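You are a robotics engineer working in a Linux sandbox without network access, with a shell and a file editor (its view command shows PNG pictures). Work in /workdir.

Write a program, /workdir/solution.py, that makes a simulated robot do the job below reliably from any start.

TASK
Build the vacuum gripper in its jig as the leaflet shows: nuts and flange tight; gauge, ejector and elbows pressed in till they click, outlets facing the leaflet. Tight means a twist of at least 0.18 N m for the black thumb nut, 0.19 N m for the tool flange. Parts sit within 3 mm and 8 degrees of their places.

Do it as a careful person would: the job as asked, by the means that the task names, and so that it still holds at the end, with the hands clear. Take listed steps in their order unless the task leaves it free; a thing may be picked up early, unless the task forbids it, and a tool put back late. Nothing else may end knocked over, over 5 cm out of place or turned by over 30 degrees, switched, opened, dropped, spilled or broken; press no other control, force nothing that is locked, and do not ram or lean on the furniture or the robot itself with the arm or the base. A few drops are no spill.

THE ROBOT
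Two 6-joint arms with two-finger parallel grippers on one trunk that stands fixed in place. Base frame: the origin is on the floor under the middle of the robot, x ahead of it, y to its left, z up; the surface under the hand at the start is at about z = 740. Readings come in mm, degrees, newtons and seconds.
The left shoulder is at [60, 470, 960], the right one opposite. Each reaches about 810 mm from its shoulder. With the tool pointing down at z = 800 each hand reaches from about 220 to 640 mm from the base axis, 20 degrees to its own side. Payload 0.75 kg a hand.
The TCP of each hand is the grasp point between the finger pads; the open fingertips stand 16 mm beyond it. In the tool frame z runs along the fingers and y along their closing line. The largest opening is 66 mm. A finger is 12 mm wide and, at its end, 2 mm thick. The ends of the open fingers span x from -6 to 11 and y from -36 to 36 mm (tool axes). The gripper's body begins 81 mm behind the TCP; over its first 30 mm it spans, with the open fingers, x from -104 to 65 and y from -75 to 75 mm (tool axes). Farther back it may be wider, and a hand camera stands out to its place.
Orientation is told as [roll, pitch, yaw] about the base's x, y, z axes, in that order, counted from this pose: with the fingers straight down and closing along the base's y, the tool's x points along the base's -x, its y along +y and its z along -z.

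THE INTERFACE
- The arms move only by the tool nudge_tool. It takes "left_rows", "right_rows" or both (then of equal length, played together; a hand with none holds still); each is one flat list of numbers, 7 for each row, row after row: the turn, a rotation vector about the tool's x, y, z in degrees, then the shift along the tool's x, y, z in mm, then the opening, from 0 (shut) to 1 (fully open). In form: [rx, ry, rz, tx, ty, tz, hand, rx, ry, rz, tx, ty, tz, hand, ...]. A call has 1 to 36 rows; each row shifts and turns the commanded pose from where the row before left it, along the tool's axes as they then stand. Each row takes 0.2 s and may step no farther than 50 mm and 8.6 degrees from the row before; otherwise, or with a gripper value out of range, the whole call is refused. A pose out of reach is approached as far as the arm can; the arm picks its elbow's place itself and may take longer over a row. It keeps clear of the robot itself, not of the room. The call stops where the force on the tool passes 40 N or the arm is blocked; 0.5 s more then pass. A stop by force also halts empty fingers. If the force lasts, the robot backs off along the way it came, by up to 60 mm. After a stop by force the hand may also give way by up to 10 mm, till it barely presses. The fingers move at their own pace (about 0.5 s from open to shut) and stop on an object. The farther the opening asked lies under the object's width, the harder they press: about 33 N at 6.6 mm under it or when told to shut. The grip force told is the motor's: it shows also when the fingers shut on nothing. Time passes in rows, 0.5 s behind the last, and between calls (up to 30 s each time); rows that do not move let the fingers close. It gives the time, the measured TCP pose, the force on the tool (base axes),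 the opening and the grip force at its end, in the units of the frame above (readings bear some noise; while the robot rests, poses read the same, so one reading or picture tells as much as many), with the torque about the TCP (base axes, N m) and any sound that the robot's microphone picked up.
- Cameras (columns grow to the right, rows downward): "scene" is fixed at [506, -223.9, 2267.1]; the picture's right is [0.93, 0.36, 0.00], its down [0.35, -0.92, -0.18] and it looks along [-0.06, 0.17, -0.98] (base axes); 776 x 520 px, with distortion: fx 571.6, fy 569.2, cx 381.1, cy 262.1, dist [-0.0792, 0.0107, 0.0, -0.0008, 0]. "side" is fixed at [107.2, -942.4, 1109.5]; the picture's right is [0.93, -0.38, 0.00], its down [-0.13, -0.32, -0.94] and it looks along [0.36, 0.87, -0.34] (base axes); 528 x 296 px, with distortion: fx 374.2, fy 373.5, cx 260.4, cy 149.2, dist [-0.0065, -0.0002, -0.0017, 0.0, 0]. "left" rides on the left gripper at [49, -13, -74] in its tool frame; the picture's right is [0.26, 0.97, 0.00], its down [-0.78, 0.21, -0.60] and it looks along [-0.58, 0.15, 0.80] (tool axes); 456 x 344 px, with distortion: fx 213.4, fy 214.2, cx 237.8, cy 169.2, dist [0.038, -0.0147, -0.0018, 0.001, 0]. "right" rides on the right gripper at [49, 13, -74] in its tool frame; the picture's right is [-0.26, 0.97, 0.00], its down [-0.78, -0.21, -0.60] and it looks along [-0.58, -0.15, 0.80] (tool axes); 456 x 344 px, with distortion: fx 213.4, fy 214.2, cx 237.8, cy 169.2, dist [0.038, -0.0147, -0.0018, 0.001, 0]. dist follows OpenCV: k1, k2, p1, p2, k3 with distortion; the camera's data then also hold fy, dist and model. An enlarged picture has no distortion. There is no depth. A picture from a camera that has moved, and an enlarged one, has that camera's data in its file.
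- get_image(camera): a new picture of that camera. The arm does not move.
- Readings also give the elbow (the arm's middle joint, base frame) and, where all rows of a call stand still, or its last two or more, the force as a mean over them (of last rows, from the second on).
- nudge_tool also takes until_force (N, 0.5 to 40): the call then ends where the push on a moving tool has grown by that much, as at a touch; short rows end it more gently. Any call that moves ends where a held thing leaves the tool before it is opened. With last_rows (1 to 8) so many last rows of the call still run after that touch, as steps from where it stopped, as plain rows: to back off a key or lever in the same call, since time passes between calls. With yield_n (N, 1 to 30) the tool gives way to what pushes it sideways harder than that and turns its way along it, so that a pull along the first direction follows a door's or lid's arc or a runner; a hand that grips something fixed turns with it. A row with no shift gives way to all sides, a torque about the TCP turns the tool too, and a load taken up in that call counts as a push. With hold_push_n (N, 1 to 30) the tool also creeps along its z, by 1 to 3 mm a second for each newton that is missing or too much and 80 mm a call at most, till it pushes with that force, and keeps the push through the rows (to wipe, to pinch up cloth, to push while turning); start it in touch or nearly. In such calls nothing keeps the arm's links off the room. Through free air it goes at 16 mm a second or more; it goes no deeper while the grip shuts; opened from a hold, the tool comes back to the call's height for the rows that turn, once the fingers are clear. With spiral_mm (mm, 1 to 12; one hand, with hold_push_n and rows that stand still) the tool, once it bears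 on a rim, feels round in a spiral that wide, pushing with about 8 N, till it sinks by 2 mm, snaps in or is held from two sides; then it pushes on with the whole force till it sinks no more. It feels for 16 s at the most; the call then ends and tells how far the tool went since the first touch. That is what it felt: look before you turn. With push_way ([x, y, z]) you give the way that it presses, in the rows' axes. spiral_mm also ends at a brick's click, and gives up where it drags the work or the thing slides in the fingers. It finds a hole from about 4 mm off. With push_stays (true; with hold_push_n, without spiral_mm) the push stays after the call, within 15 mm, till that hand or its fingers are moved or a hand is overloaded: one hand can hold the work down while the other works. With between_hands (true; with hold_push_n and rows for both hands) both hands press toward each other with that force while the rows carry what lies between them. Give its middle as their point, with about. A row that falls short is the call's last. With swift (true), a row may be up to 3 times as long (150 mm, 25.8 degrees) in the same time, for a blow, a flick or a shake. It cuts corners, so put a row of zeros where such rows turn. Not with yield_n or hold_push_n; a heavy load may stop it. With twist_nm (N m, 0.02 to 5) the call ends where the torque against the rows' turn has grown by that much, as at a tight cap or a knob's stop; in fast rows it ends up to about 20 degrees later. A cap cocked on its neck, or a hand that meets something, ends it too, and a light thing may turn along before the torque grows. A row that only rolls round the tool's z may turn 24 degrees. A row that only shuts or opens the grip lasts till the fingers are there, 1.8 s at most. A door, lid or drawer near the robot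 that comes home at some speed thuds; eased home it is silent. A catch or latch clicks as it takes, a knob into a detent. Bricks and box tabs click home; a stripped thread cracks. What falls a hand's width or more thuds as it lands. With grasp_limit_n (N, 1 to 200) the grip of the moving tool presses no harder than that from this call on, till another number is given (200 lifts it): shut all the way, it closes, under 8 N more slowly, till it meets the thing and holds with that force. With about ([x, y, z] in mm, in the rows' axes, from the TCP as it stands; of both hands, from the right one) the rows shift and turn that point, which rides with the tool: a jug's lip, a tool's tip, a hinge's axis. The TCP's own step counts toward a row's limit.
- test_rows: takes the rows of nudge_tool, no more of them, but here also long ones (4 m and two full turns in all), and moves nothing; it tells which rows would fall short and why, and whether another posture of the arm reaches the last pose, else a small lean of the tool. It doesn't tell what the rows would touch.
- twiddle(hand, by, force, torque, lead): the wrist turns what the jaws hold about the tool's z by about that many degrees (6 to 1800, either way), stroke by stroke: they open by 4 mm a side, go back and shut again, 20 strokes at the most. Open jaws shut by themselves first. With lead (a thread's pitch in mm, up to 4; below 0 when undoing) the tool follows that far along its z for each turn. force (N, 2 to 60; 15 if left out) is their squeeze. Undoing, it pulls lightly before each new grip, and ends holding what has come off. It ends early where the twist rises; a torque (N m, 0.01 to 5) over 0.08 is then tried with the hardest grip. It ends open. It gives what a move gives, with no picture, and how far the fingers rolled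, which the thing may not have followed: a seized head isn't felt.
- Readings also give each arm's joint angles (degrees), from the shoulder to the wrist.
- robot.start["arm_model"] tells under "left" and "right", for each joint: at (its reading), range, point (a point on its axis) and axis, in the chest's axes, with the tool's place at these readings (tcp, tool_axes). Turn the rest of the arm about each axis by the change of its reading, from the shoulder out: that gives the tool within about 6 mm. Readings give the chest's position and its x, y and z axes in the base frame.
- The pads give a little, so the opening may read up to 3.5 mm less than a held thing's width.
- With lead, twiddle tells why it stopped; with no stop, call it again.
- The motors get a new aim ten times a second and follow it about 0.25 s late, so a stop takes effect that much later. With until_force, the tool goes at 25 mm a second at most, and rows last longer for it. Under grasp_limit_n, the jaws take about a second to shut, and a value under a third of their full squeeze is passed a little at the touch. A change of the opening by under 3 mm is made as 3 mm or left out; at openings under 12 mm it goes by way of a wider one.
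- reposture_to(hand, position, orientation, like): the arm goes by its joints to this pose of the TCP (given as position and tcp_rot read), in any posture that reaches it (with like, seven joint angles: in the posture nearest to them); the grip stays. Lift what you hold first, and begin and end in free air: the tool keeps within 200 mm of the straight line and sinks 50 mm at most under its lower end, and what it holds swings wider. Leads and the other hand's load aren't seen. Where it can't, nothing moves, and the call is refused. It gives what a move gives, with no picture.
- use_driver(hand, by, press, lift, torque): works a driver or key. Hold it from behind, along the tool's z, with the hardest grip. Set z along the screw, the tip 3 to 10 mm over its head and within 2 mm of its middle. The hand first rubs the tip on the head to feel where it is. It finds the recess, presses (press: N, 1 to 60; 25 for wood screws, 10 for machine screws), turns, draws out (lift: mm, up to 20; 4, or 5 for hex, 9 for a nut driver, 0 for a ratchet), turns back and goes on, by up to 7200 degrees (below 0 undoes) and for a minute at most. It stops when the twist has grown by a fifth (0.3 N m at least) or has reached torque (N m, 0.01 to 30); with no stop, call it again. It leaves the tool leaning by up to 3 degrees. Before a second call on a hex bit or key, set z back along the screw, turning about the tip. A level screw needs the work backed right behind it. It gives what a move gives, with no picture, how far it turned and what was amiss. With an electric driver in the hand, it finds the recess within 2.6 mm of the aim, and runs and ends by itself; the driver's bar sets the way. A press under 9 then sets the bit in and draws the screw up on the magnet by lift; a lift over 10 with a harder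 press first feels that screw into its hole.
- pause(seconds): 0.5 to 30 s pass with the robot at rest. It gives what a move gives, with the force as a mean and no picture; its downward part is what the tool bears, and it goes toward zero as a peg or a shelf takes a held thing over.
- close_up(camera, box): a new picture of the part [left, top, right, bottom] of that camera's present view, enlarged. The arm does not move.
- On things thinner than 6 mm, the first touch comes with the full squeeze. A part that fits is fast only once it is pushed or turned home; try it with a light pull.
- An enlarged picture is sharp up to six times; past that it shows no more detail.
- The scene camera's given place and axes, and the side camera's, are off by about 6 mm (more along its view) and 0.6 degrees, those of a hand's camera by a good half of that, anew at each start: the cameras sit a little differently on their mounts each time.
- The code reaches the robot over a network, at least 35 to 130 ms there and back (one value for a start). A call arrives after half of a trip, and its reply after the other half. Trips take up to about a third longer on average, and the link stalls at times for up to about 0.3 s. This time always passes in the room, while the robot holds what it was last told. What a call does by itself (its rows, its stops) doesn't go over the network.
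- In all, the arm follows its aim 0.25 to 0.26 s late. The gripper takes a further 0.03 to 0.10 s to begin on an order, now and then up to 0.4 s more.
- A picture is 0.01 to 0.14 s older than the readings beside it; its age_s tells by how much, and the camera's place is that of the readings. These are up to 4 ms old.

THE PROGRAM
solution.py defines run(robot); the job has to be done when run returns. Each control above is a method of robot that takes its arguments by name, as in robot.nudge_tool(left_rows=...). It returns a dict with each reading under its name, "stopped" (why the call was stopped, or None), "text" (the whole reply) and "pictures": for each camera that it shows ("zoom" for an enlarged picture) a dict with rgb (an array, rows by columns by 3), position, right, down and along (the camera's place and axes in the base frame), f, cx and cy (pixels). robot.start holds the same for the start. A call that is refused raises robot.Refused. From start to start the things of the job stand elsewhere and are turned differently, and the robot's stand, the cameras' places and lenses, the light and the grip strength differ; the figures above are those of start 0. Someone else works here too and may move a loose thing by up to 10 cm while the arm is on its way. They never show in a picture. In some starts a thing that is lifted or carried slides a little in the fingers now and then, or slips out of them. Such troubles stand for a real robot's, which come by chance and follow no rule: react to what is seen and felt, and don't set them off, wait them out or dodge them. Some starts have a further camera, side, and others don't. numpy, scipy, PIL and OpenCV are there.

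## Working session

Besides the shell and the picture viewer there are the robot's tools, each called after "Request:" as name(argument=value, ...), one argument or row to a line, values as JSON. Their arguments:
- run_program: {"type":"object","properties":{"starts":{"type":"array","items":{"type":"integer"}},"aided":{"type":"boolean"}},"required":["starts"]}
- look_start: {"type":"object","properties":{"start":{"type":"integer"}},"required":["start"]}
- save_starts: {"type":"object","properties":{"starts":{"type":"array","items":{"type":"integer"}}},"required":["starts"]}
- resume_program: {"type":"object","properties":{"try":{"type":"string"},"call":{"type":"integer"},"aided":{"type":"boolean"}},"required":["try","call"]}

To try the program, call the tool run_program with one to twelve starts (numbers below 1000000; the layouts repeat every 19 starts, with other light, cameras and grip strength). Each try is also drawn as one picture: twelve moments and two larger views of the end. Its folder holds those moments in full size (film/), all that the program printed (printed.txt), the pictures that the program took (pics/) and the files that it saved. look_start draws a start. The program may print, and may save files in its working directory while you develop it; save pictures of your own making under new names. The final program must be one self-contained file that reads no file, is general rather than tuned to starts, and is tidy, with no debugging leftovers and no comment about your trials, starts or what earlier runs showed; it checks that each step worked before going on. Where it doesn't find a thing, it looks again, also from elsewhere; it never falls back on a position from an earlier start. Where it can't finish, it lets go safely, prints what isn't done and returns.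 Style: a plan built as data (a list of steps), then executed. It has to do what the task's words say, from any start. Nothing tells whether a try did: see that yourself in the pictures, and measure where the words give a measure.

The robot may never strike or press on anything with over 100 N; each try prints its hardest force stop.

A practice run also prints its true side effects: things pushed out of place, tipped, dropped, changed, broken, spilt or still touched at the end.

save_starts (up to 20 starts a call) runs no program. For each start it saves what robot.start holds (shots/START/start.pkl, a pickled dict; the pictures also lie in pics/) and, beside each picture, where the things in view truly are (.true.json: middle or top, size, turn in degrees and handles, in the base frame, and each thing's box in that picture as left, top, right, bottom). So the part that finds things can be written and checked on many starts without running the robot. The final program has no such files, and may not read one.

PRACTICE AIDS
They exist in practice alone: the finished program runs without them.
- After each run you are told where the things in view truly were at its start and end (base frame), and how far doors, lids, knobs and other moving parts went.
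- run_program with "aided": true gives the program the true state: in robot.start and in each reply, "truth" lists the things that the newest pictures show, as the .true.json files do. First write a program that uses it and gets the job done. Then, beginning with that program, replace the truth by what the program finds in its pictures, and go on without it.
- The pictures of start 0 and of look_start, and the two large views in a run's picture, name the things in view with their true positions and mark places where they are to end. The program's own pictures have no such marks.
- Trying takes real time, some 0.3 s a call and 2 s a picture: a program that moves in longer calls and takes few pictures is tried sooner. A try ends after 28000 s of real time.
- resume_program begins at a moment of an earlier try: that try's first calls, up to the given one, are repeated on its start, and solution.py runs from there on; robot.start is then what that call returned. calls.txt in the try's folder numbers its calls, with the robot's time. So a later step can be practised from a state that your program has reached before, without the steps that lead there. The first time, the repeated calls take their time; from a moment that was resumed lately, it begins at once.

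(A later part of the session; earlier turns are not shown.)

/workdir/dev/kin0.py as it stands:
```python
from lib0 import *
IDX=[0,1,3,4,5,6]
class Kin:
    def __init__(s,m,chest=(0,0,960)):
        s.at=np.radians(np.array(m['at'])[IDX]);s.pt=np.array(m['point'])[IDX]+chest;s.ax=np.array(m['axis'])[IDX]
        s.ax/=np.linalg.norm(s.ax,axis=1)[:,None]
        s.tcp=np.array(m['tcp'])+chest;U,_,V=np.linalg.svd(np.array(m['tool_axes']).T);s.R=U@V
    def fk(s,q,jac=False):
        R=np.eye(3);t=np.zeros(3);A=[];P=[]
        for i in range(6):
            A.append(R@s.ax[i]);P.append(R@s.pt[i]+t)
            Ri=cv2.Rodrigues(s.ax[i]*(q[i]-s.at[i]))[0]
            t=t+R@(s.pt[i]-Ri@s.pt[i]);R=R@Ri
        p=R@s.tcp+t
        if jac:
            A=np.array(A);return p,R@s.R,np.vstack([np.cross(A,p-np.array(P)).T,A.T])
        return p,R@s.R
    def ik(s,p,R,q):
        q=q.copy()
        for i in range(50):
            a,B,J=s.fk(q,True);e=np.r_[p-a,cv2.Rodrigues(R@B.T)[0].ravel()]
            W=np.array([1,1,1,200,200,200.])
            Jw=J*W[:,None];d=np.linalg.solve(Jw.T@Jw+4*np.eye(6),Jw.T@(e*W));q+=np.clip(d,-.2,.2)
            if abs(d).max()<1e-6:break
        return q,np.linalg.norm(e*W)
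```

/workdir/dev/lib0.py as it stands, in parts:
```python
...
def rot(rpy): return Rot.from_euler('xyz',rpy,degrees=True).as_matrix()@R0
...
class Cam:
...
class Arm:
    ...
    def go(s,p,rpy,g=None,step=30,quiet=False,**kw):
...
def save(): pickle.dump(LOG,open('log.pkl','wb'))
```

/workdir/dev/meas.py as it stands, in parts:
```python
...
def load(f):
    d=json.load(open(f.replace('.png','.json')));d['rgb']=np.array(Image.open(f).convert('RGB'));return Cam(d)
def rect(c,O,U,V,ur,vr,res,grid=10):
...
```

View /tmp/m.png

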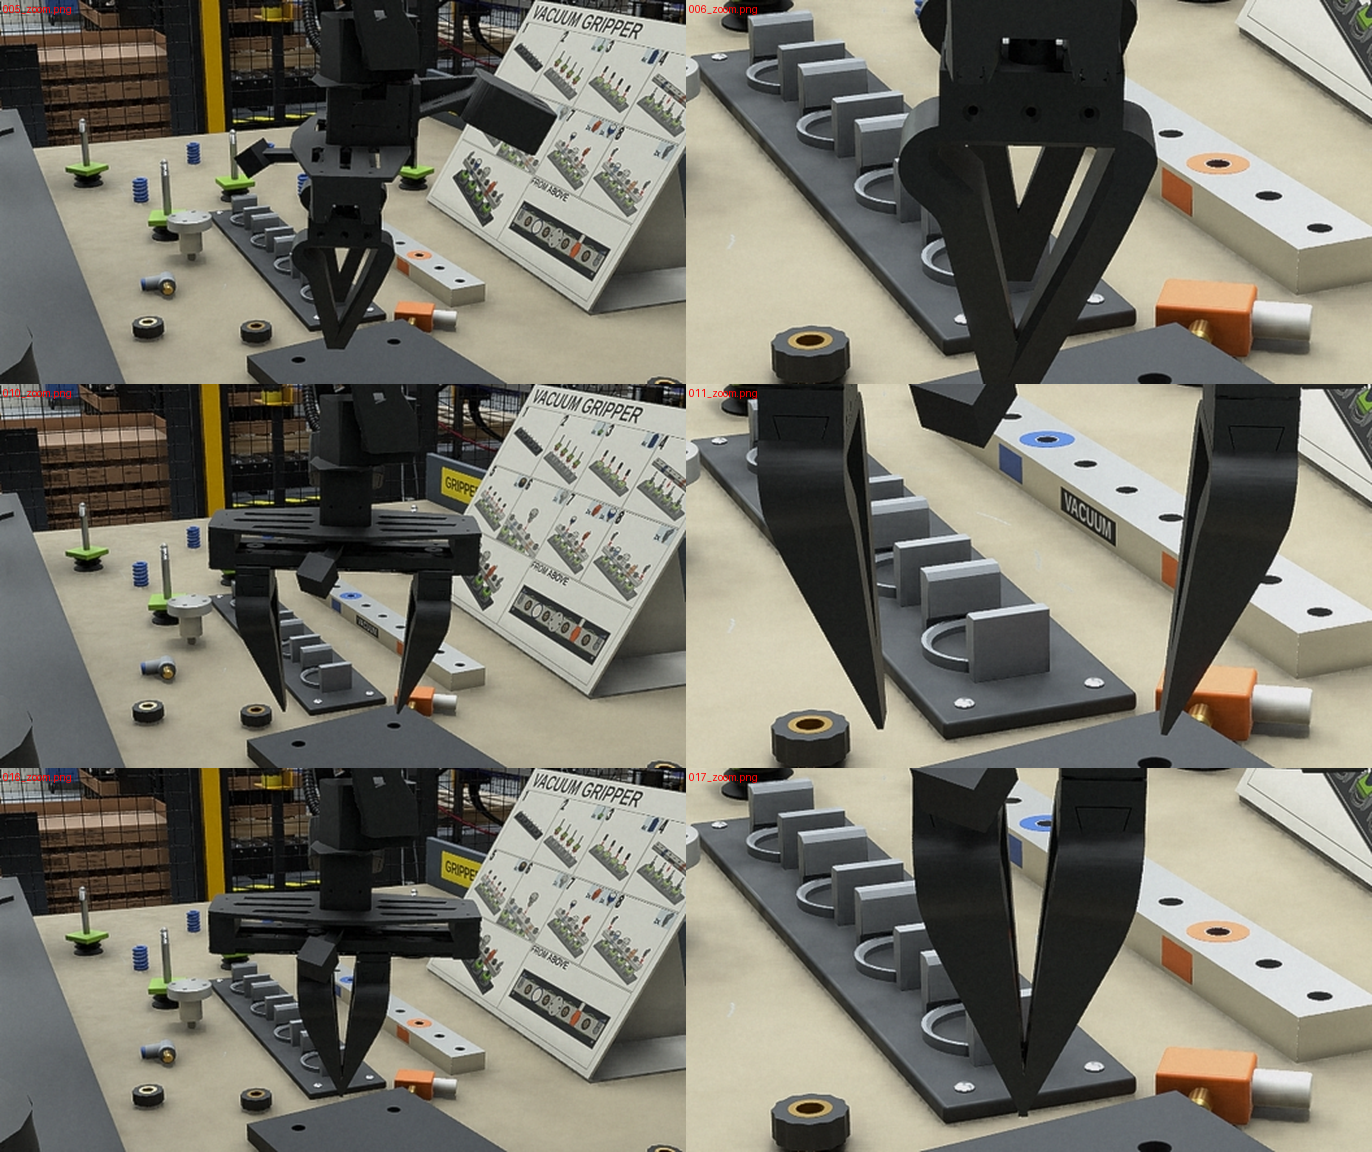

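View /tmp/m2.png

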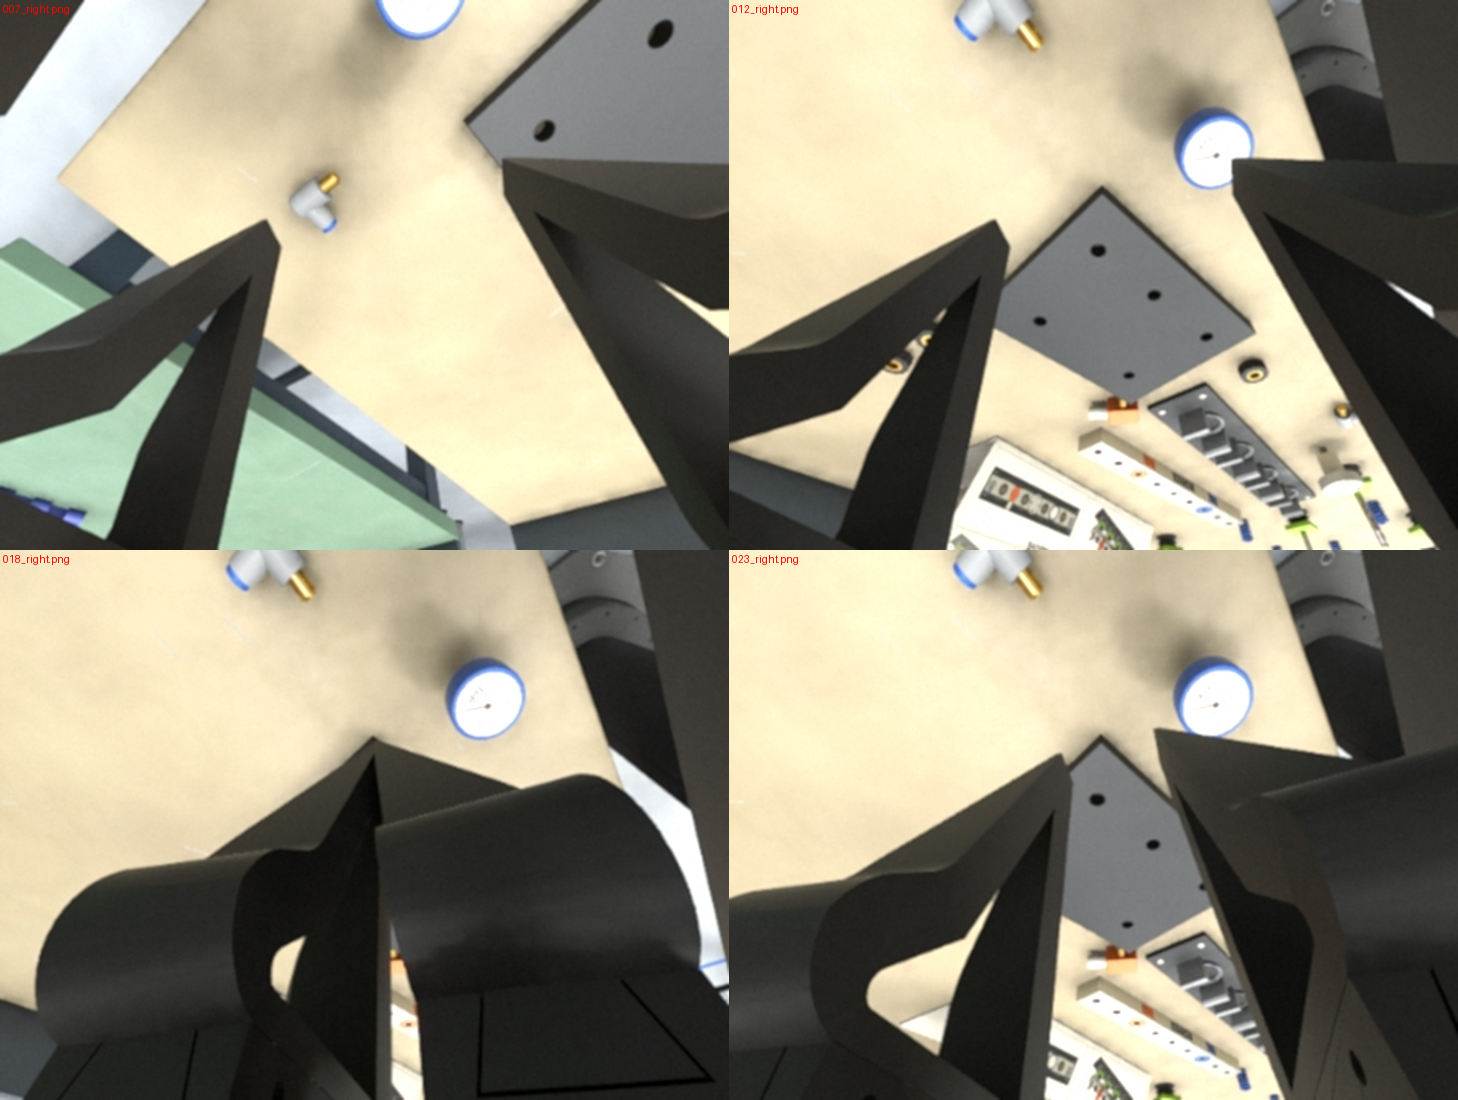

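```bash
cd /workdir; cat > /tmp/g.py <<'E'
import sys; sys.path.insert(0,'/workdir/dev')
from meas import *
L=pickle.load(open('runs/008_start0/log.pkl','rb'))
gos=[];ims=[]
for e in L[:20]:
    if e[0]=='go': last=e[4]
    if e[0]=='zoom':
        c=Cam(e[2]);p=np.array(last['right_position']);R=rot(last['right_tcp_rot'])
        gos.append((c,p,R))
c,p,R=gos[0];a=rect(c,p,R[:,0],-R[:,2],(-170,90),(-30,210),.4,20)
c,p,R=gos[2];b=rect(c,p,R[:,1],-R[:,2],(-130,130),(-30,210),.4,20)
c,p,R=gos[1];d=rect(c,p,R[:,0],-R[:,2],(-52,52),(-30,66),.16,10)
c,p,R=gos[5];e=rect(c,p,R[:,1],-R[:,2],(-52,52),(-30,66),.16,10)
im=np.vstack([np.hstack([a,b]),np.hstack([d,e])]);im=(255*(im/255.)**.6).astype(np.uint8)
Image.fromarray(im).save('/tmp/m.png')
E
python3 /tmp/g.py
```

```text
(no output)
```

View /tmp/m.png

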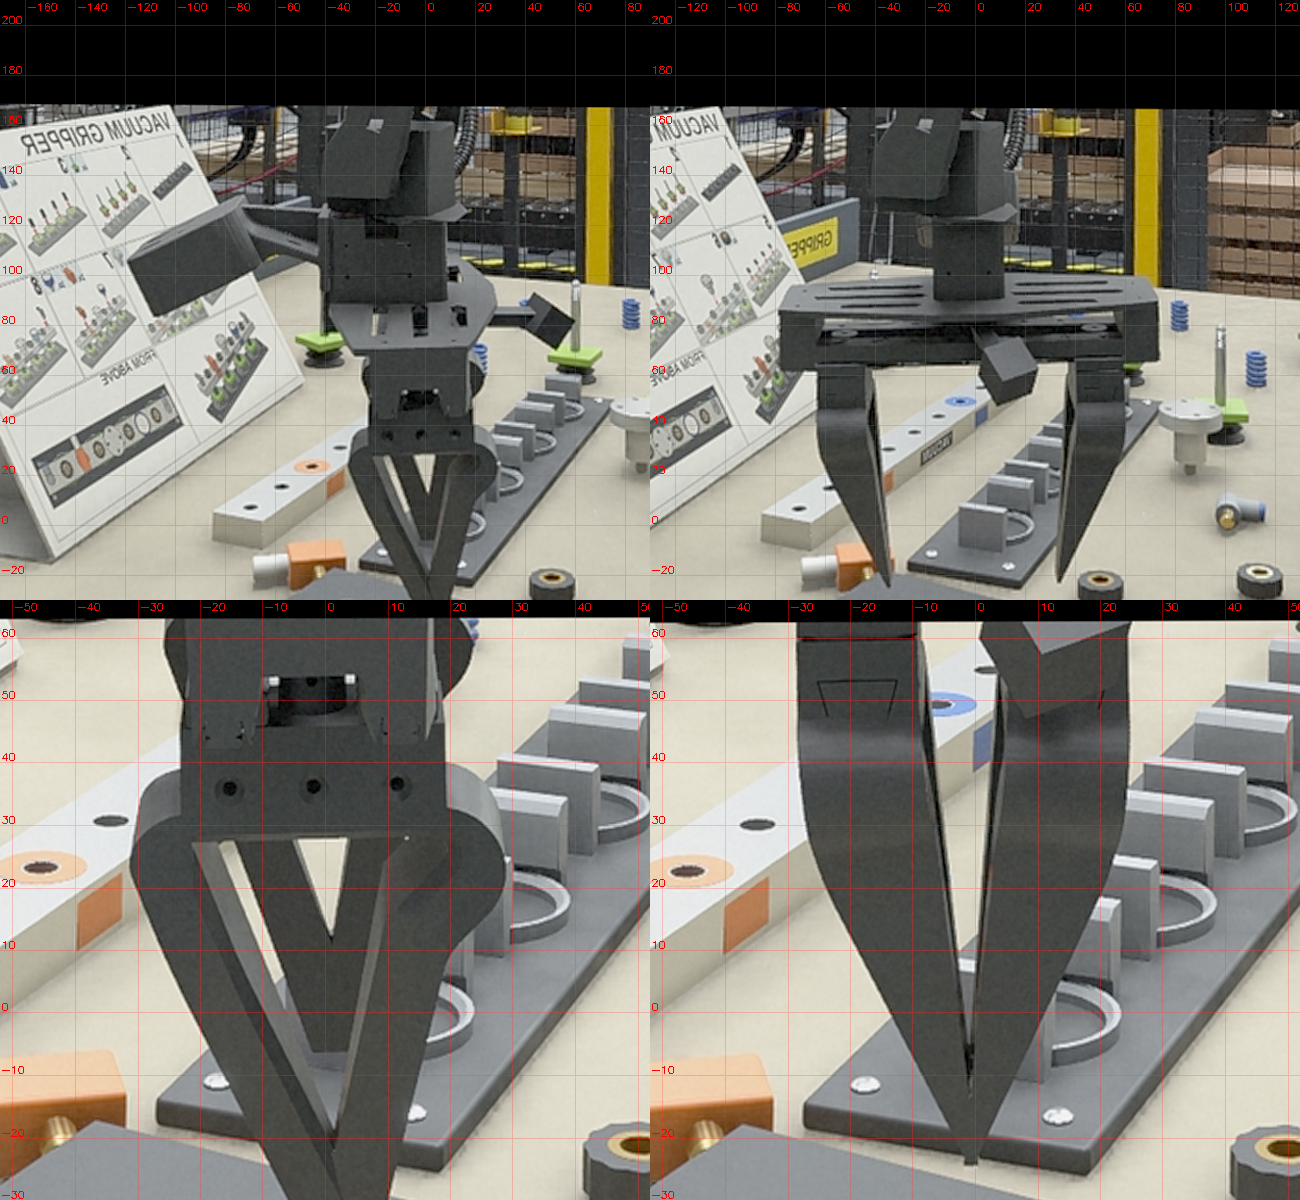

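```bash
cd /workdir
cat > solution.py <<'E'
import sys; sys.path.insert(0,'/workdir/dev')
from kin0 import *
def run(robot):
    rng=np.random.default_rng(1)
    out=[]
    A={h:Arm(robot,h) for h in('left','right')}
    A['left'].go([380,470,1020],[0,0,0],quiet=True);A['right'].go([380,-470,1020],[0,0,0],quiet=True)
    for h,sg in (('right',-1),('left',1)):
        a=A[h];K=Kin(robot.start['arm_model'][h],robot.start['chest position'])
        for (r,az,z,lean) in ((330,0,930,0),(450,-20,930,0),(560,-45,930,0),(620,-50,930,25),(400,-30,930,-30),(520,-10,930,0)):
            az=az*sg;p=np.array([60,470*sg,z])+r*np.array([np.cos(np.radians(az)),np.sin(np.radians(az)),0])
            R=rot([0,-lean,az]);rep=a.go(p,R,quiet=True)
            q0,_=K.ik(p,R,np.radians(np.array(rep[h+'_joint angles'])[IDX]))
            seq=[2,-2,2,0,-2,0,1,1.2,1.4,1.6,1.2,.8,.4,0,-.4]
            for k,s in enumerate(seq):
                q=q0+np.radians(s)*np.array([1,1,-1,1,1,1]);pp,RR=K.fk(q)
                rows=a.rows(pp,RR);a.p,a.R=pp,RR
                rep=robot.nudge_tool(**{h+'_rows':rows});out.append((h,r,lean,s,'move',q,{k:v for k,v in rep.items() if k!='pictures'}))
                if k in(1,2,3):
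                    for t in (.5,1,3):
                        rep=robot.pause(seconds=t);out.append((h,r,lean,s,'pause',q,{k:v for k,v in rep.items() if k!='pictures'}))
        a.go([380,470*sg,1020],[0,0,0],quiet=True)
    print(rep)
    pickle.dump((out,robot.start['arm_model'],robot.start['chest position']),open('log.pkl','wb'))
E
```

```text
(no output)
```

Request:
run_program(
  starts=[0,20],
)

```text
start 0: the program ran to its end; ended at 405 s after 304 calls; force stops 0; side effects: none; picture: runs/009_start0/film.png
truly, at the start (base frame, mm): suction plunger middle [691.0, 283.0, 788.0], turned -151.0 degrees; blue spring middle [530.0, 293.0, 756.0], turned -170.0 degrees; suction plunger middle [437.0, 322.0, 788.0], turned 93.0 degrees; blue spring middle [430.0, 544.0, 756.0], turned 105.0 degrees; suction plunger middle [317.0, 191.0, 788.0], turned 164.0 degrees; blue spring middle [313.0, 358.0, 756.0], turned 104.0 degrees; suction plunger middle [258.0, 477.0, 788.0], turned -143.0 degrees; blue spring middle [539.0, 496.0, 756.0], turned -169.0 degrees; vacuum bar middle [542.0, 51.0, 750.0], turned -87.0 degrees; black thumb nut middle [603.0, -385.0, 747.0], turned -18.0 degrees; black thumb nut middle [546.0, -385.0, 747.0], turned -170.0 degrees; black thumb nut middle [238.0, -98.0, 747.0], turned -14.0 degrees; black thumb nut middle [329.0, -146.0, 747.0], turned 163.0 degrees; tool flange middle [323.0, 95.0, 766.0], turned 61.0 degrees; vacuum gauge middle [261.0, -397.0, 763.0], turned 18.0 degrees; vacuum ejector middle [485.0, -184.0, 750.0], turned -41.0 degrees
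truly, at the end (base frame, mm): suction plunger middle [691.0, 283.0, 788.0], turned -151.0 degrees; blue spring middle [530.0, 293.0, 756.0], turned -170.0 degrees; suction plunger middle [437.0, 322.0, 788.0], turned 93.0 degrees; blue spring middle [430.0, 544.0, 756.0], turned 105.0 degrees; suction plunger middle [317.0, 191.0, 788.0], turned 164.0 degrees; blue spring middle [313.0, 358.0, 756.0], turned 104.0 degrees; suction plunger middle [258.0, 477.0, 788.0], turned -143.0 degrees; blue spring middle [539.0, 496.0, 756.0], turned -169.0 degrees; vacuum bar middle [542.0, 51.0, 750.0], turned -87.0 degrees; black thumb nut middle [603.0, -385.0, 747.0], turned -18.0 degrees; black thumb nut middle [546.0, -385.0, 747.0], turned -170.0 degrees; black thumb nut middle [238.0, -98.0, 747.0], turned -14.0 degrees; black thumb nut middle [329.0, -146.0, 747.0], turned 163.0 degrees; tool flange middle [323.0, 95.0, 766.0], turned 61.0 degrees; vacuum gauge middle [261.0, -397.0, 763.0], turned 18.0 degrees; vacuum ejector middle [485.0, -184.0, 750.0], turned -41.0 degrees
{'stopped': None, 'text': "t: 402.7\nleft_position: [572.7, 379.9, 920.1]\nleft_tcp_rot: [-0.5, 0.8, -10.0]\nleft_force: [14.0, -2.8, 0.4]\nleft_moment: [-0.06, 0.1, 0.09]\nleft_width: 66.0\nleft_grip_force: 0.1\nleft_joint angles: [9.8, 36.7, 0.0, 62.0, 0.5, 82.2, -0.3]\nleft_elbow: [284.1, 432.2, 1164.9]\nright_position: [380.5, -471.9, 1017.3]\nright_tcp_rot: [1.1, 0.2, -0.2]\nright_force: [1.1, 0.5, -0.1]\nright_moment: [-0.04, -0.01, -0.03]\nright_width: 66.0\nright_grip_force: 0.0\nright_joint angles: [-1.0, -6.5, 0.0, 105.7, 1.1, 81.1, -1.1]\nright_elbow: [85.0, -470.2, 1265.1]\nleft joints allow a turn about the tool's z of: [170.0, -170.0]\nchest position: [0.0, 0.1, 960.0]\nchest axes: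 [[1.0, 0.0, 0.0], [0.0, 1.0, 0.0], [0.0, 0.0, 1.0]]", 't': 402.7, 'left_position': [572.7, 379.9, 920.1], 'left_tcp_rot': [-0.5, 0.8, -10.0], 'left_force': [14.0, -2.8, 0.4], 'left_moment': [-0.06, 0.1, 0.09], 'left_width': 66.0, 'left_grip_force': 0.1, 'left_joint angles': [9.8, 36.7, 0.0, 62.0, 0.5, 82.2, -0.3], 'left_elbow': [284.1, 432.2, 1164.9], 'right_position': [380.5, -471.9, 1017.3], 'right_tcp_rot': [1.1, 0.2, -0.2], 'right_force': [1.1, 0.5, -0.1], 'right_moment': [-0.04, -0.01, -0.03], 'right_width': 66.0, 'right_grip_force': 0.0, 'right_joint angles': [-1.0, -6.5, 0.0, 105.7, 1.1, 81.1, -1.1], 'right_elbow': [85.0, -470.2, 1265.1], "left joints allow a turn about the tool's z of": [170.0, -170.0], 'chest position': [0.0, 0.1, 960.0], 'chest axes': [[1.0, 0.0, 0.0], [0.0, 1.0, 0.0], [0.0, 0.0, 1.0]], 'pictures': {}}

start 20: the program ran to its end; ended at 398 s after 304 calls; force stops 0; side effects: none; picture: runs/009_start20/film.png
truly, at the start (base frame, mm): suction plunger middle [309.0, -67.0, 788.0], turned 126.0 degrees; blue spring middle [290.0, 303.0, 756.0], turned -87.0 degrees; suction plunger middle [317.0, 450.0, 788.0], turned -147.0 degrees; blue spring middle [596.0, -137.0, 756.0], turned 36.0 degrees; suction plunger middle [558.0, 338.0, 788.0], turned -78.0 degrees; blue spring middle [291.0, 371.0, 756.0], turned -128.0 degrees; suction plunger middle [339.0, 108.0, 788.0], turned 83.0 degrees; blue spring middle [471.0, 44.0, 756.0], turned -178.0 degrees; vacuum bar middle [526.0, 7.0, 750.0], turned -89.0 degrees; black thumb nut middle [284.0, -260.0, 747.0], turned -87.0 degrees; black thumb nut middle [541.0, -236.0, 747.0], turned -98.0 degrees; black thumb nut middle [489.0, -565.0, 747.0], turned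 73.0 degrees; black thumb nut middle [252.0, -350.0, 747.0], turned -85.0 degrees; tool flange middle [248.0, -158.0, 766.0], turned 74.0 degrees; vacuum gauge middle [338.0, -587.0, 763.0], turned 130.0 degrees; vacuum ejector middle [334.0, -326.0, 750.0], turned -54.0 degrees
truly, at the end (base frame, mm): suction plunger middle [309.0, -67.0, 788.0], turned 126.0 degrees; blue spring middle [290.0, 303.0, 756.0], turned -87.0 degrees; suction plunger middle [317.0, 450.0, 788.0], turned -147.0 degrees; blue spring middle [596.0, -137.0, 756.0], turned 36.0 degrees; suction plunger middle [558.0, 338.0, 788.0], turned -78.0 degrees; blue spring middle [291.0, 371.0, 756.0], turned -128.0 degrees; suction plunger middle [339.0, 108.0, 788.0], turned 83.0 degrees; blue spring middle [471.0, 44.0, 756.0], turned -178.0 degrees; vacuum bar middle [526.0, 7.0, 750.0], turned -89.0 degrees; black thumb nut middle [284.0, -260.0, 747.0], turned -87.0 degrees; black thumb nut middle [541.0, -236.0, 747.0], turned -98.0 degrees; black thumb nut middle [489.0, -565.0, 747.0], turned 73.0 degrees; black thumb nut middle [252.0, -350.0, 747.0], turned -85.0 degrees; tool flange middle [248.0, -158.0, 766.0], turned 74.0 degrees; vacuum gauge middle [338.0, -587.0, 763.0], turned 130.0 degrees; vacuum ejector middle [334.0, -326.0, 750.0], turned -54.0 degrees
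{'stopped': None, 'text': "t: 395.9\nleft_position: [572.4, 380.7, 919.5]\nleft_tcp_rot: [-0.9, 0.9, -9.7]\nleft_force: [14.8, -2.8, 0.5]\nleft_moment: [0.0, 0.12, 0.11]\nleft_width: 66.0\nleft_grip_force: 0.1\nleft_joint angles: [9.5, 36.7, 0.0, 62.0, 0.9, 82.2, -0.4]\nleft_elbow: [284.1, 432.0, 1164.9]\nright_position: [379.6, -468.2, 1019.7]\nright_tcp_rot: [0.5, 0.0, -0.1]\nright_force: [0.0, 0.7, -0.1]\nright_moment: [-0.05, 0.01, 0.02]\nright_width: 66.0\nright_grip_force: 0.0\nright_joint angles: [0.0, -6.9, 0.0, 105.6, 0.5, 81.3, 0.0]\nright_elbow: [83.0, -470.1, 1265.0]\nleft joints allow a turn about the tool's z of: [170.0, -170.0]\nchest position: [-0.0, 0.1, 959.9]\nchest axes: [[1.0, 0.0, 0.0], [0.0, 1.0, 0.0], [0.0, 0.0, 1.0]]", 't': 395.9, 'left_position': [572.4, 380.7, 919.5], 'left_tcp_rot': [-0.9, 0.9, -9.7], 'left_force': [14.8, -2.8, 0.5], 'left_moment': [0.0, 0.12, 0.11], 'left_width': 66.0, 'left_grip_force': 0.1, 'left_joint angles': [9.5, 36.7, 0.0, 62.0, 0.9, 82.2, -0.4], 'left_elbow': [284.1, 432.0, 1164.9], 'right_position': [379.6, -468.2, 1019.7], 'right_tcp_rot': [0.5, 0.0, -0.1], 'right_force': [0.0, 0.7, -0.1], 'right_moment': [-0.05, 0.01, 0.02], 'right_width': 66.0, 'right_grip_force': 0.0, 'right_joint angles': [0.0, -6.9, 0.0, 105.6, 0.5, 81.3, 0.0], 'right_elbow': [83.0, -470.1, 1265.0], "left joints allow a turn about the tool's z of": [170.0, -170.0], 'chest position': [-0.0, 0.1, 959.9], 'chest axes': [[1.0, 0.0, 0.0], [0.0, 1.0, 0.0], [0.0, 0.0, 1.0]], 'pictures': {}}
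```

```bash
cd /workdir; cat > /tmp/f.py <<'E'
import sys; sys.path.insert(0,'/workdir/dev')
from kin0 import *
np.set_printoptions(precision=2,suppress=True,linewidth=200)
for st in (0,20):
    out,am,ch=pickle.load(open(f'runs/009_start{st}/log.pkl','rb'))
    rows={}
    for h,r,lean,s,kind,q,rep in out:
        K=Kin(am[h],ch);qa,_=K.ik(np.array(rep[h+'_position']),rot(rep[h+'_tcp_rot']),q)
        rows.setdefault((h,r),[]).append((kind,s,np.degrees(q-qa)*[1,1,-1,1,1,1],np.degrees(q)))
    for k,v in rows.items():
        if st==0 and k==('right',450):
            for x in v: print(x[0],x[1],x[2])
        dn=v[1][2];up=v[5][2]
        print(st,k,'b',(up-dn)/2,'sag',(up+dn)/2,'creep',(v[5][2]-v[8][2]-v[1][2]+v[4][2])/2)
E
python3 /tmp/f.py
```

```text
0 ('right', 330) b [0.2  0.71 0.58 0.25 0.19 0.24] sag [ 0.71  0.03  0.96 -1.5   0.66  1.53] creep [ 0.01  0.05  0.1   0.17 -0.    0.08]
move 2 [ 0.28  0.54  0.55 -0.87 -0.13  0.92]
move -2 [ 0.12 -0.89 -0.03 -1.22  0.29  0.25]
pause -2 [ 0.13 -0.86 -0.   -1.22  0.29  0.36]
pause -2 [ 0.13 -0.81  0.05 -1.22  0.3   0.37]
pause -2 [ 0.16 -0.75  0.12 -1.22  0.31  0.4 ]
move 2 [ 0.41  0.32  0.63 -0.88  0.19  0.67]
pause 2 [ 0.38  0.21  0.49 -0.89  0.08  0.54]
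pause 2 [ 0.38  0.23  0.53 -0.89  0.19  0.54]
pause 2 [ 0.35  0.19  0.48 -0.89  0.18  0.51]
move 0 [ 0.06 -1.32 -0.72 -1.26 -0.39  0.23]
pause 0 [ 0.05 -1.3  -0.7  -1.15 -0.4   0.19]
pause 0 [ 0.06 -1.26 -0.63 -1.15 -0.38  0.19]
pause 0 [ 0.07 -1.2  -0.57 -1.15 -0.36  0.21]
move -2 [-0.15 -1.07 -0.01 -1.2   0.39 -0.12]
move 0 [-0.08  0.21  0.71 -0.52  0.4   0.08]
move 1 [ 0.13  0.26  0.63 -0.49  0.3   0.15]
move 1.2 [ 0.33  0.29  0.62 -0.71  0.16  0.36]
move 1.4 [ 0.21  0.39  0.72 -0.51  0.37  0.44]
move 1.6 [ 0.41  0.4   0.83 -0.74  0.38  0.65]
move 1.2 [ 0.   -0.02  0.38 -1.14 -0.05  0.24]
move 0.8 [-0.22 -0.45 -0.09 -1.11 -0.1  -0.08]
move 0.4 [-0.15 -0.86 -0.5  -0.97 -0.32 -0.16]
move 0 [-0.11 -1.04 -0.37 -0.94 -0.33  0.17]
move -0.4 [-0.19 -0.91 -0.16 -0.92  0.05 -0.13]
0 ('right', 450) b [ 0.15  0.6   0.33  0.17 -0.05  0.21] sag [ 0.26 -0.29  0.3  -1.05  0.24  0.46] creep [0.05 0.13 0.15 0.   0.01 0.15]
0 ('right', 560) b [-0.03  0.71  0.24  0.14 -0.02  0.36] sag [ 0.29 -0.34  0.21 -0.29  0.15  0.16] creep [-0.04  0.19  0.42  0.2   0.18 -0.04]
0 ('right', 620) b [-0.05  1.01  0.68  0.32  0.17  0.18] sag [ 0.06 -0.2   0.43 -0.04  0.02  0.05] creep [-0.    0.21  0.38  0.01  0.17  0.09]
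0 ('right', 400) b [0.   0.43 0.26 0.23 0.13 0.2 ] sag [ 0.24 -0.25  0.09 -0.47  0.27  0.27] creep [-0.    0.12  0.24  0.03  0.07  0.05]
0 ('right', 520) b [-0.05  1.15  0.97  0.16  0.29  0.41] sag [ 0.14 -0.58  0.35 -1.05  0.03  0.17] creep [0.02 0.1  0.2  0.05 0.1  0.21]
0 ('left', 330) b [0.24 0.99 0.7  0.22 0.08 0.23] sag [ 0.14 -0.43 -0.11 -0.94 -0.08  0.54] creep [0.09 0.25 0.31 0.06 0.16 0.17]
0 ('left', 450) b [0.07 0.49 0.29 0.25 0.26 0.17] sag [-0.   -0.37  0.24 -0.62 -0.08  0.13] creep [-0.01  0.14  0.22  0.16  0.13  0.05]
0 ('left', 560) b [-0.16  0.84  0.39  0.18  0.05  0.27] sag [ 0.08 -1.21 -0.8  -0.04 -0.43  0.12] creep [-0.01  0.29  0.48  0.05  0.19  0.09]
0 ('left', 620) b [-0.11  0.85  0.49  0.35  0.24  0.18] sag [ 0.19 -0.77 -0.16 -0.04 -0.4   0.17] creep [-0.02  0.23  0.35  0.02  0.12  0.06]
0 ('left', 400) b [0.14 0.91 0.63 0.25 0.28 0.37] sag [ 0.04 -0.74 -0.35 -0.33 -0.22  0.08] creep [0.01 0.13 0.24 0.05 0.11 0.02]
0 ('left', 520) b [0.04 0.69 0.19 0.16 0.15 0.26] sag [ 0.32 -1.13 -0.3  -0.74 -0.07  0.46] creep [ 0.01  0.29  0.42 -0.    0.27  0.06]
20 ('right', 330) b [ 0.32  0.48  0.35  0.33 -0.    0.37] sag [-0.06 -0.21  0.2  -0.73  0.26  0.16] creep [0.08 0.15 0.27 0.   0.17 0.14]
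20 ('right', 450) b [0.17 0.78 0.57 0.26 0.24 0.17] sag [ 0.09 -0.49 -0.38 -0.2  -0.27  0.2 ] creep [ 0.01  0.12  0.17  0.1  -0.    0.03]
20 ('right', 560) b [-0.01  1.03  0.81  0.28  0.32  0.33] sag [ 0.14 -1.   -0.72  0.36 -0.52  0.11] creep [0.   0.16 0.2  0.   0.09 0.11]
20 ('right', 620) b [0.02 1.08 1.07 0.08 0.58 0.5 ] sag [ 0.11 -0.72 -0.12  0.43 -0.32 -0.2 ] creep [0.02 0.1  0.17 0.05 0.03 0.22]
20 ('right', 400) b [0.03 0.63 0.39 0.14 0.16 0.16] sag [ 0.05 -0.75 -0.67 -0.03 -0.28  0.  ] creep [-0.02  0.2   0.29  0.22  0.2   0.08]
20 ('right', 520) b [0.12 0.81 0.3  0.16 0.   0.19] sag [ 0.13 -0.95 -0.46 -0.45 -0.26  0.17] creep [0.02 0.18 0.3  0.05 0.12 0.11]
20 ('left', 330) b [0.07 0.51 0.5  0.23 0.18 0.25] sag [ 0.24 -0.06  0.35 -1.28  0.01  0.8 ] creep [0.04 0.15 0.29 0.11 0.19 0.05]
20 ('left', 450) b [0.04 0.67 0.56 0.32 0.26 0.31] sag [ 0.22 -0.39 -0.14 -0.88 -0.25  0.33] creep [-0.    0.16  0.32  0.16  0.26  0.06]
20 ('left', 560) b [-0.06  1.19  1.07  0.18  0.43  0.35] sag [ 0.11 -1.42 -1.74 -0.14 -0.92  0.05] creep [ 0.01  0.11  0.15 -0.    0.04  0.06]
20 ('left', 620) b [-0.05  0.87  0.56  0.11  0.2   0.56] sag [ 0.08 -0.18  0.48 -0.24  0.04 -0.02] creep [-0.01  0.14  0.23  0.04  0.05  0.1 ]
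20 ('left', 400) b [0.15 0.94 0.88 0.14 0.44 0.38] sag [ 0.15 -0.41 -0.23 -0.51  0.02  0.36] creep [0.03 0.12 0.21 0.01 0.09 0.12]
20 ('left', 520) b [-0.    0.87  0.7   0.16  0.3   0.27] sag [ 0.03 -0.39  0.57 -0.95  0.17  0.06] creep [0.02 0.16 0.29 0.   0.08 0.07]
```

```bash
cd /workdir; cat > /tmp/f.py <<'E'
import sys; sys.path.insert(0,'/workdir/dev')
from kin0 import *
np.set_printoptions(precision=2,suppress=True,linewidth=200)
for st in (0,20):
    out,am,ch=pickle.load(open(f'runs/009_start{st}/log.pkl','rb'))
    rows={}
    for h,r,lean,s,kind,q,rep in out:
        K=Kin(am[h],ch);p,R=K.fk(q);pa=np.array(rep[h+'_position']);Ra=rot(rep[h+'_tcp_rot'])
        rows.setdefault((h,r),[]).append((kind,s,np.r_[pa-p,np.degrees(Rot.from_matrix(Ra@R.T).as_rotvec())],p,np.array(rep[h+'_force']),rep['t']))
    for k,v in rows.items():
        if st==0 and k==('right',450):
            for x in v: print(x[0],x[1],x[2],x[4],x[5])
        print(st,k,v[0][3].round(),np.mean([x[2] for x in v if x[0]=='move'],0))
E
python3 /tmp/f.py; head -30 runs/009_start0/calls.txt | cut -c1-200
```

```text
0 ('right', 330) [ 393. -452.  928.] [-2.57  1.37 -3.42  1.27  0.38 -0.02]
move 2 [-2.86 -0.35  1.73  0.77  0.41  0.39] [-9.  -2.8 -0.9] 41.3
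move -2 [-0.29  3.16 -6.88  0.92  0.9  -0.22] [ 9.5  3.5 -0.5] 42.3
pause -2 [-0.39  3.06 -6.78  0.92  0.9  -0.12] [ 8.2  3.8 -0.1] 43.4
pause -2 [-0.59  2.96 -6.68  0.92  0.9  -0.12] [8.3 2.9 0.3] 45.0
pause -2 [-0.79  2.66 -6.58  0.92  0.9  -0.12] [ 6.5  3.5 -0.7] 48.5
move 2 [-1.96 -1.05 -0.47  0.77  0.41 -0.01] [-9.3 -4.3 -1.9] 49.5
pause 2 [-1.86 -0.75 -0.67  0.74  0.5  -0.11] [-4.5 -2.  -0.7] 50.5
pause 2 [-1.66 -0.65 -0.67  0.77  0.41 -0.11] [-3.5 -1.8 -0.1] 52.1
pause 2 [-1.56 -0.35 -0.77  0.77  0.41 -0.11] [-3.  -1.6  0.1] 55.7
move 0 [ 0.14  3.99 -6.8   0.79  1.35 -0.21] [9.7 4.1 0.1] 56.5
pause 0 [ 0.14  3.69 -6.7   0.69  1.31 -0.21] [8.9 4.4 0.3] 57.5
pause 0 [-0.06  3.59 -6.7   0.69  1.31 -0.21] [ 9.9  3.4 -0.5] 59.1
pause 0 [-0.26  3.39 -6.6   0.69  1.31 -0.21] [7.3 3.5 0.2] 62.6
move -2 [-0.79  5.16 -8.38  0.89  0.99 -0.33] [9.9 3.5 0.6] 63.4
move 0 [-2.76  1.49 -1.9   0.44  0.26 -0.  ] [-8.9 -3.5 -1.6] 64.2
move 1 [-2.06 -0.15 -1.07  0.41  0.23 -0.13] [-9.1 -2.9 -0.3] 65.0
move 1.2 [-2.12 -1.02 -0.71  0.58  0.39 -0.18] [-8.6 -4.4 -1. ] 65.8
move 1.4 [-1.97 -0.68 -0.45  0.48  0.13  0.07] [-6.5 -3.8 -1.5] 66.5
move 1.6 [-2.11 -1.64 -0.89  0.66  0.29  0.01] [-8.7 -3.8 -2. ] 67.3
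move 1.2 [-3.32  2.78 -1.91  0.86  0.81 -0.1 ] [-6.  -1.3 -1.1] 68.1
move 0.8 [-2.08  5.01 -3.03  0.82  0.81 -0.19] [5.  2.5 0.1] 68.9
move 0.4 [-0.69  4.45 -4.26  0.63  0.97 -0.3 ] [7.7 3.9 0.2] 69.7
move 0 [-1.26  3.79 -6.3   0.5   1.25 -0.01] [10.3  4.  -0.6] 70.5
move -0.4 [-1.08  4.44 -6.34  0.59  0.96 -0.22] [9.8 3.3 0.2] 71.3
0 ('right', 450) [ 477. -294.  924.] [-1.68  1.96 -3.18  0.67  0.68 -0.09]
0 ('right', 560) [436. -57. 921.] [ 1.27 -0.18 -2.24 -0.02  0.39 -0.  ]
0 ('right', 620) [437.  22. 919.] [ 0.48 -1.28 -4.08 -0.24  0.44  0.01]
0 ('right', 400) [ 397. -251.  926.] [-0.29  0.88 -1.9   0.5   0.3  -0.18]
0 ('right', 520) [ 567. -355.  922.] [-2.17  1.97 -5.6   0.99  0.91 -0.05]
0 ('left', 330) [393. 452. 928.] [-0.98 -2.28 -2.38 -0.86  0.45  0.05]
0 ('left', 450) [477. 294. 924.] [-0.88 -1.21 -2.68 -0.39  0.72 -0.  ]
0 ('left', 560) [436.  57. 921.] [ 0.38 -0.35 -6.76  0.48  0.6   0.04]
0 ('left', 620) [437. -22. 919.] [ 0.81  0.41 -6.28  0.65  0.49  0.01]
0 ('left', 400) [397. 251. 926.] [ 0.73 -0.17 -2.16 -0.17  0.46  0.12]
0 ('left', 520) [567. 355. 922.] [-0.7  -0.63 -5.62 -0.57  0.93 -0.01]
20 ('right', 330) [ 393. -452.  928.] [-0.77  1.96 -1.5   0.57  0.23 -0.05]
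20 ('right', 450) [ 477. -294.  924.] [ 0.32  0.39 -2.13  0.02  0.49  0.  ]
20 ('right', 560) [436. -57. 921.] [ 1.67 -0.52 -4.49 -0.74  0.2  -0.14]
20 ('right', 620) [437.  22. 919.] [ 1.49 -1.93 -6.2  -0.91  0.25 -0.11]
20 ('right', 400) [ 397. -251.  926.] [ 1.01  0.22 -1.6  -0.17  0.16 -0.13]
20 ('right', 520) [ 567. -355.  922.] [ 0.31  0.38 -4.7   0.25  0.79 -0.1 ]
20 ('left', 330) [393. 452. 928.] [-2.4  -2.99 -2.5  -1.18  0.47  0.02]
20 ('left', 450) [477. 294. 924.] [-0.77 -0.66 -2.59 -0.64  0.7   0.  ]
20 ('left', 560) [436.  57. 921.] [ 0.51 -0.47 -4.09  0.16  0.57  0.02]
20 ('left', 620) [437. -22. 919.] [-1.27  0.83 -3.06  0.34  0.54  0.01]
20 ('left', 400) [397. 251. 926.] [-0.24 -0.86 -2.15 -0.39  0.47 -0.04]
20 ('left', 520) [567. 355. 922.] [-2.02 -2.24 -5.04 -0.85  0.93  0.06]
1 2.8 s nudge_tool
2 6.2 s nudge_tool
3 7.5 s nudge_tool
4 8.4 s nudge_tool
5 9.6 s nudge_tool
6 10.7 s pause
7 12.2 s pause
8 15.8 s pause
9 16.8 s nudge_tool
10 17.8 s pause
11 19.4 s pause
12 23.0 s pause
13 23.8 s nudge_tool
14 24.8 s pause
15 26.4 s pause
16 30.0 s pause
17 30.8 s nudge_tool
18 31.5 s nudge_tool
19 32.3 s nudge_tool
20 33.1 s nudge_tool
21 33.8 s nudge_tool
22 34.6 s nudge_tool
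23 35.4 s nudge_tool
24 36.1 s nudge_tool
25 36.9 s nudge_tool
26 37.7 s nudge_tool
27 38.5 s nudge_tool
28 40.5 s nudge_tool
29 41.3 s nudge_tool
30 42.3 s nudge_tool
```

```bash
cd /workdir; cat > /tmp/f.py <<'E'
import sys; sys.path.insert(0,'/workdir/dev')
from kin0 import *
import matplotlib; matplotlib.use('Agg'); import matplotlib.pyplot as plt
np.set_printoptions(precision=2,suppress=True,linewidth=200)
fig,ax=plt.subplots(4,6,figsize=(18,11))
n=0
for st in (0,20):
  out,am,ch=pickle.load(open(f'runs/009_start{st}/log.pkl','rb'))
  for hh in ('right','left'):
    rows={}
    for h,r,lean,s,kind,q,rep in out:
        if h!=hh: continue
        K=Kin(am[h],ch);qa,_=K.ik(np.array(rep[h+'_position']),rot(rep[h+'_tcp_rot']),q)
        J=K.fk(qa,True)[2];tau=J.T@np.r_[np.array(rep[h+'_force'])/1000,rep[h+'_moment']]
        rows.setdefault(r,[]).append(np.r_[np.degrees(q-qa),tau])
    for k,v in rows.items():
        v=np.array(v)
        for j in range(6): ax[n,j].plot(v[:,j],v[:,6+j],'.',label=str(k))
    n+=1
ax[0,0].legend();plt.tight_layout();plt.savefig('/tmp/m.png',dpi=75)
E
python3 /tmp/f.py
```

```text
Traceback (most recent call last):
  File "/tmp/f.py", line 3, in <module>
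    import matplotlib; matplotlib.use('Agg'); import matplotlib.pyplot as plt
    ^^^^^^^^^^^^^^^^^
ModuleNotFoundError: No module named 'matplotlib'
```

View /tmp/m.png

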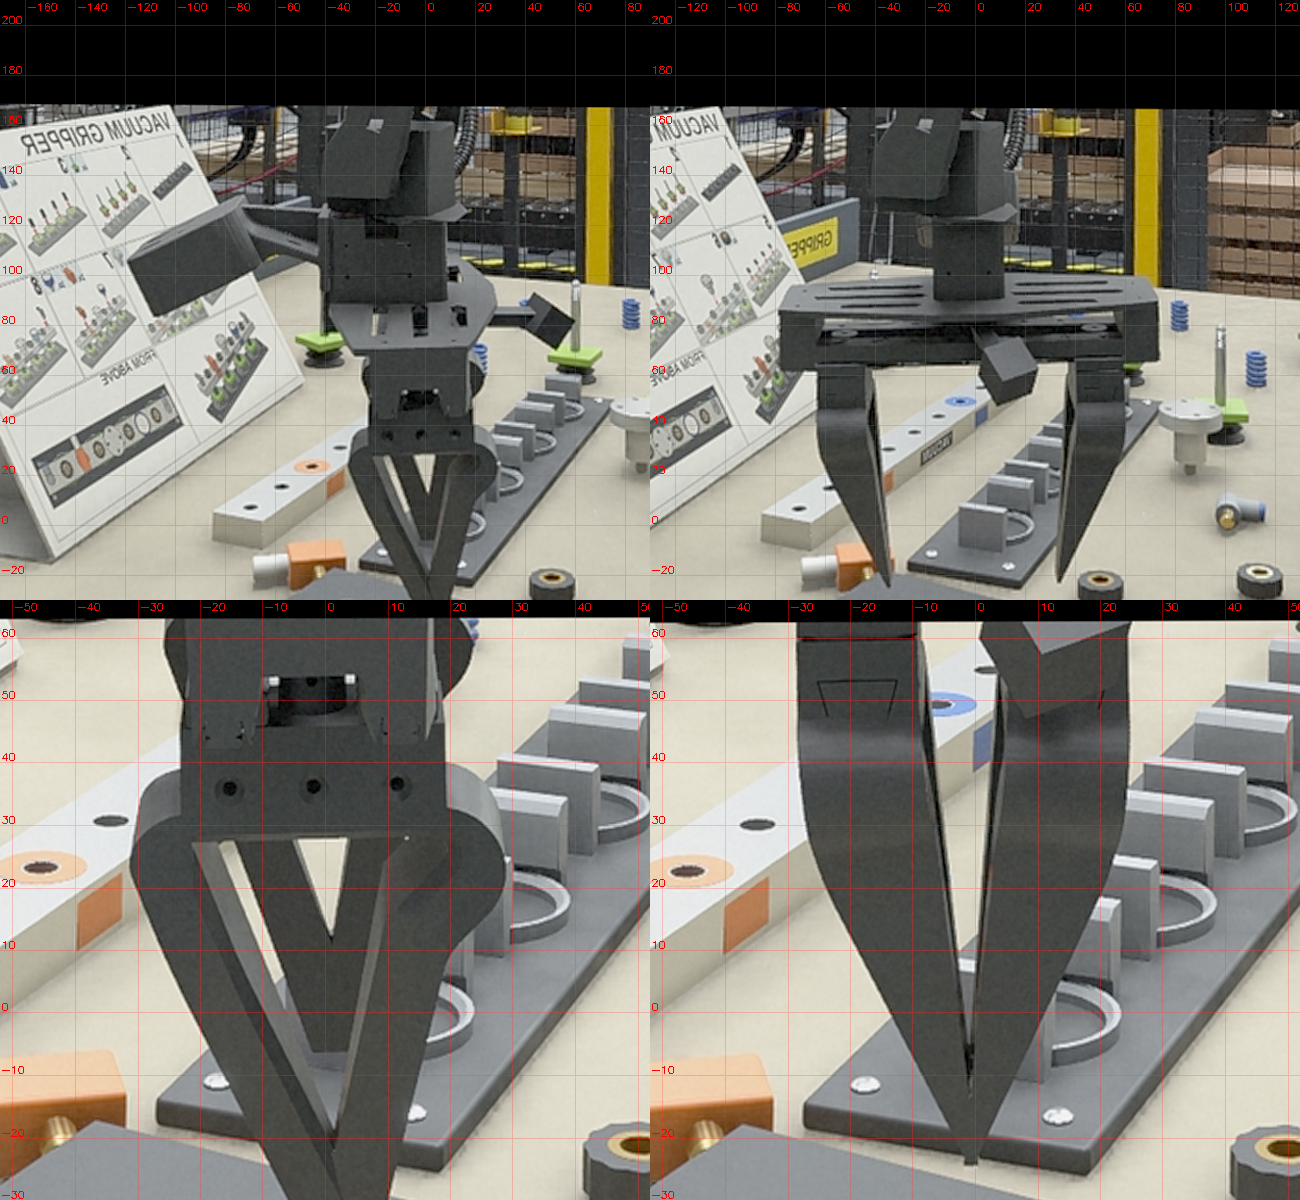

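```bash
cd /workdir; cat > dev/plt.py <<'E'
import numpy as np, cv2
COL=[(220,0,0),(0,150,0),(0,0,220),(200,130,0),(0,160,160),(170,0,170),(0,0,0),(120,120,120)]
def panel(series,w=230,h=190,title='',line=False):
    im=np.full((h,w,3),255,np.uint8);X=np.concatenate([s[0] for s in series]);Y=np.concatenate([s[1] for s in series])
    x0,x1,y0,y1=X.min(),X.max()+1e-9,Y.min(),Y.max()+1e-9
    f=lambda x,y:(int(30+(x-x0)/(x1-x0)*(w-40)),int(h-15-(y-y0)/(y1-y0)*(h-30)))
    if x0<0<x1: cv2.line(im,f(0,y0),f(0,y1),(200,200,200))
    if y0<0<y1: cv2.line(im,f(x0,0),f(x1,0),(200,200,200))
    for i,(x,y) in enumerate(series):
        pts=[f(a,b) for a,b in zip(x,y)]
        for p in pts: cv2.circle(im,p,1 if len(pts)>200 else 2,COL[i%8],-1)
        if line: cv2.polylines(im,[np.array(pts)],False,COL[i%8])
    for t,p in (('%.3g'%x0,(28,h-3)),('%.3g'%x1,(w-38,h-3)),('%.3g'%y0,(0,h-15)),('%.3g'%y1,(0,14)),(title,(60,10))): cv2.putText(im,t,p,0,.33,(0,0,0))
    cv2.rectangle(im,(0,0),(w-1,h-1),(150,150,150));return im
def grid(ims,cols,out='/tmp/m.png'):
    h=max(i.shape[0] for i in ims);w=max(i.shape[1] for i in ims)
    ims=[np.pad(i,((0,h-i.shape[0]),(0,w-i.shape[1]),(0,0))) for i in ims]
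    while len(ims)%cols: ims.append(0*ims[0])
    cv2.imwrite(out,np.vstack([np.hstack(ims[i:i+cols]) for i in range(0,len(ims),cols)])[...,::-1])
E
cat > /tmp/f.py <<'E'
import sys; sys.path.insert(0,'/workdir/dev')
from kin0 import *
from plt import *
ims=[]
for st in (0,20):
  out,am,ch=pickle.load(open(f'runs/009_start{st}/log.pkl','rb'))
  for hh in ('right','left'):
    rows={}
    for h,r,lean,s,kind,q,rep in out:
        if h!=hh: continue
        K=Kin(am[h],ch);qa,_=K.ik(np.array(rep[h+'_position']),rot(rep[h+'_tcp_rot']),q)
        J=K.fk(qa,True)[2];tau=J.T@np.r_[np.array(rep[h+'_force'])/1000,rep[h+'_moment']]
        rows.setdefault(r,[]).append(np.r_[np.degrees(q-qa),tau])
    for j in range(6): ims.append(panel([(np.array(v)[:,j],np.array(v)[:,6+j]) for v in rows.values()],title=f'{st} {hh} j{j}'))
grid(ims,6)
E
python3 /tmp/f.py
```

```text
(no output)
```

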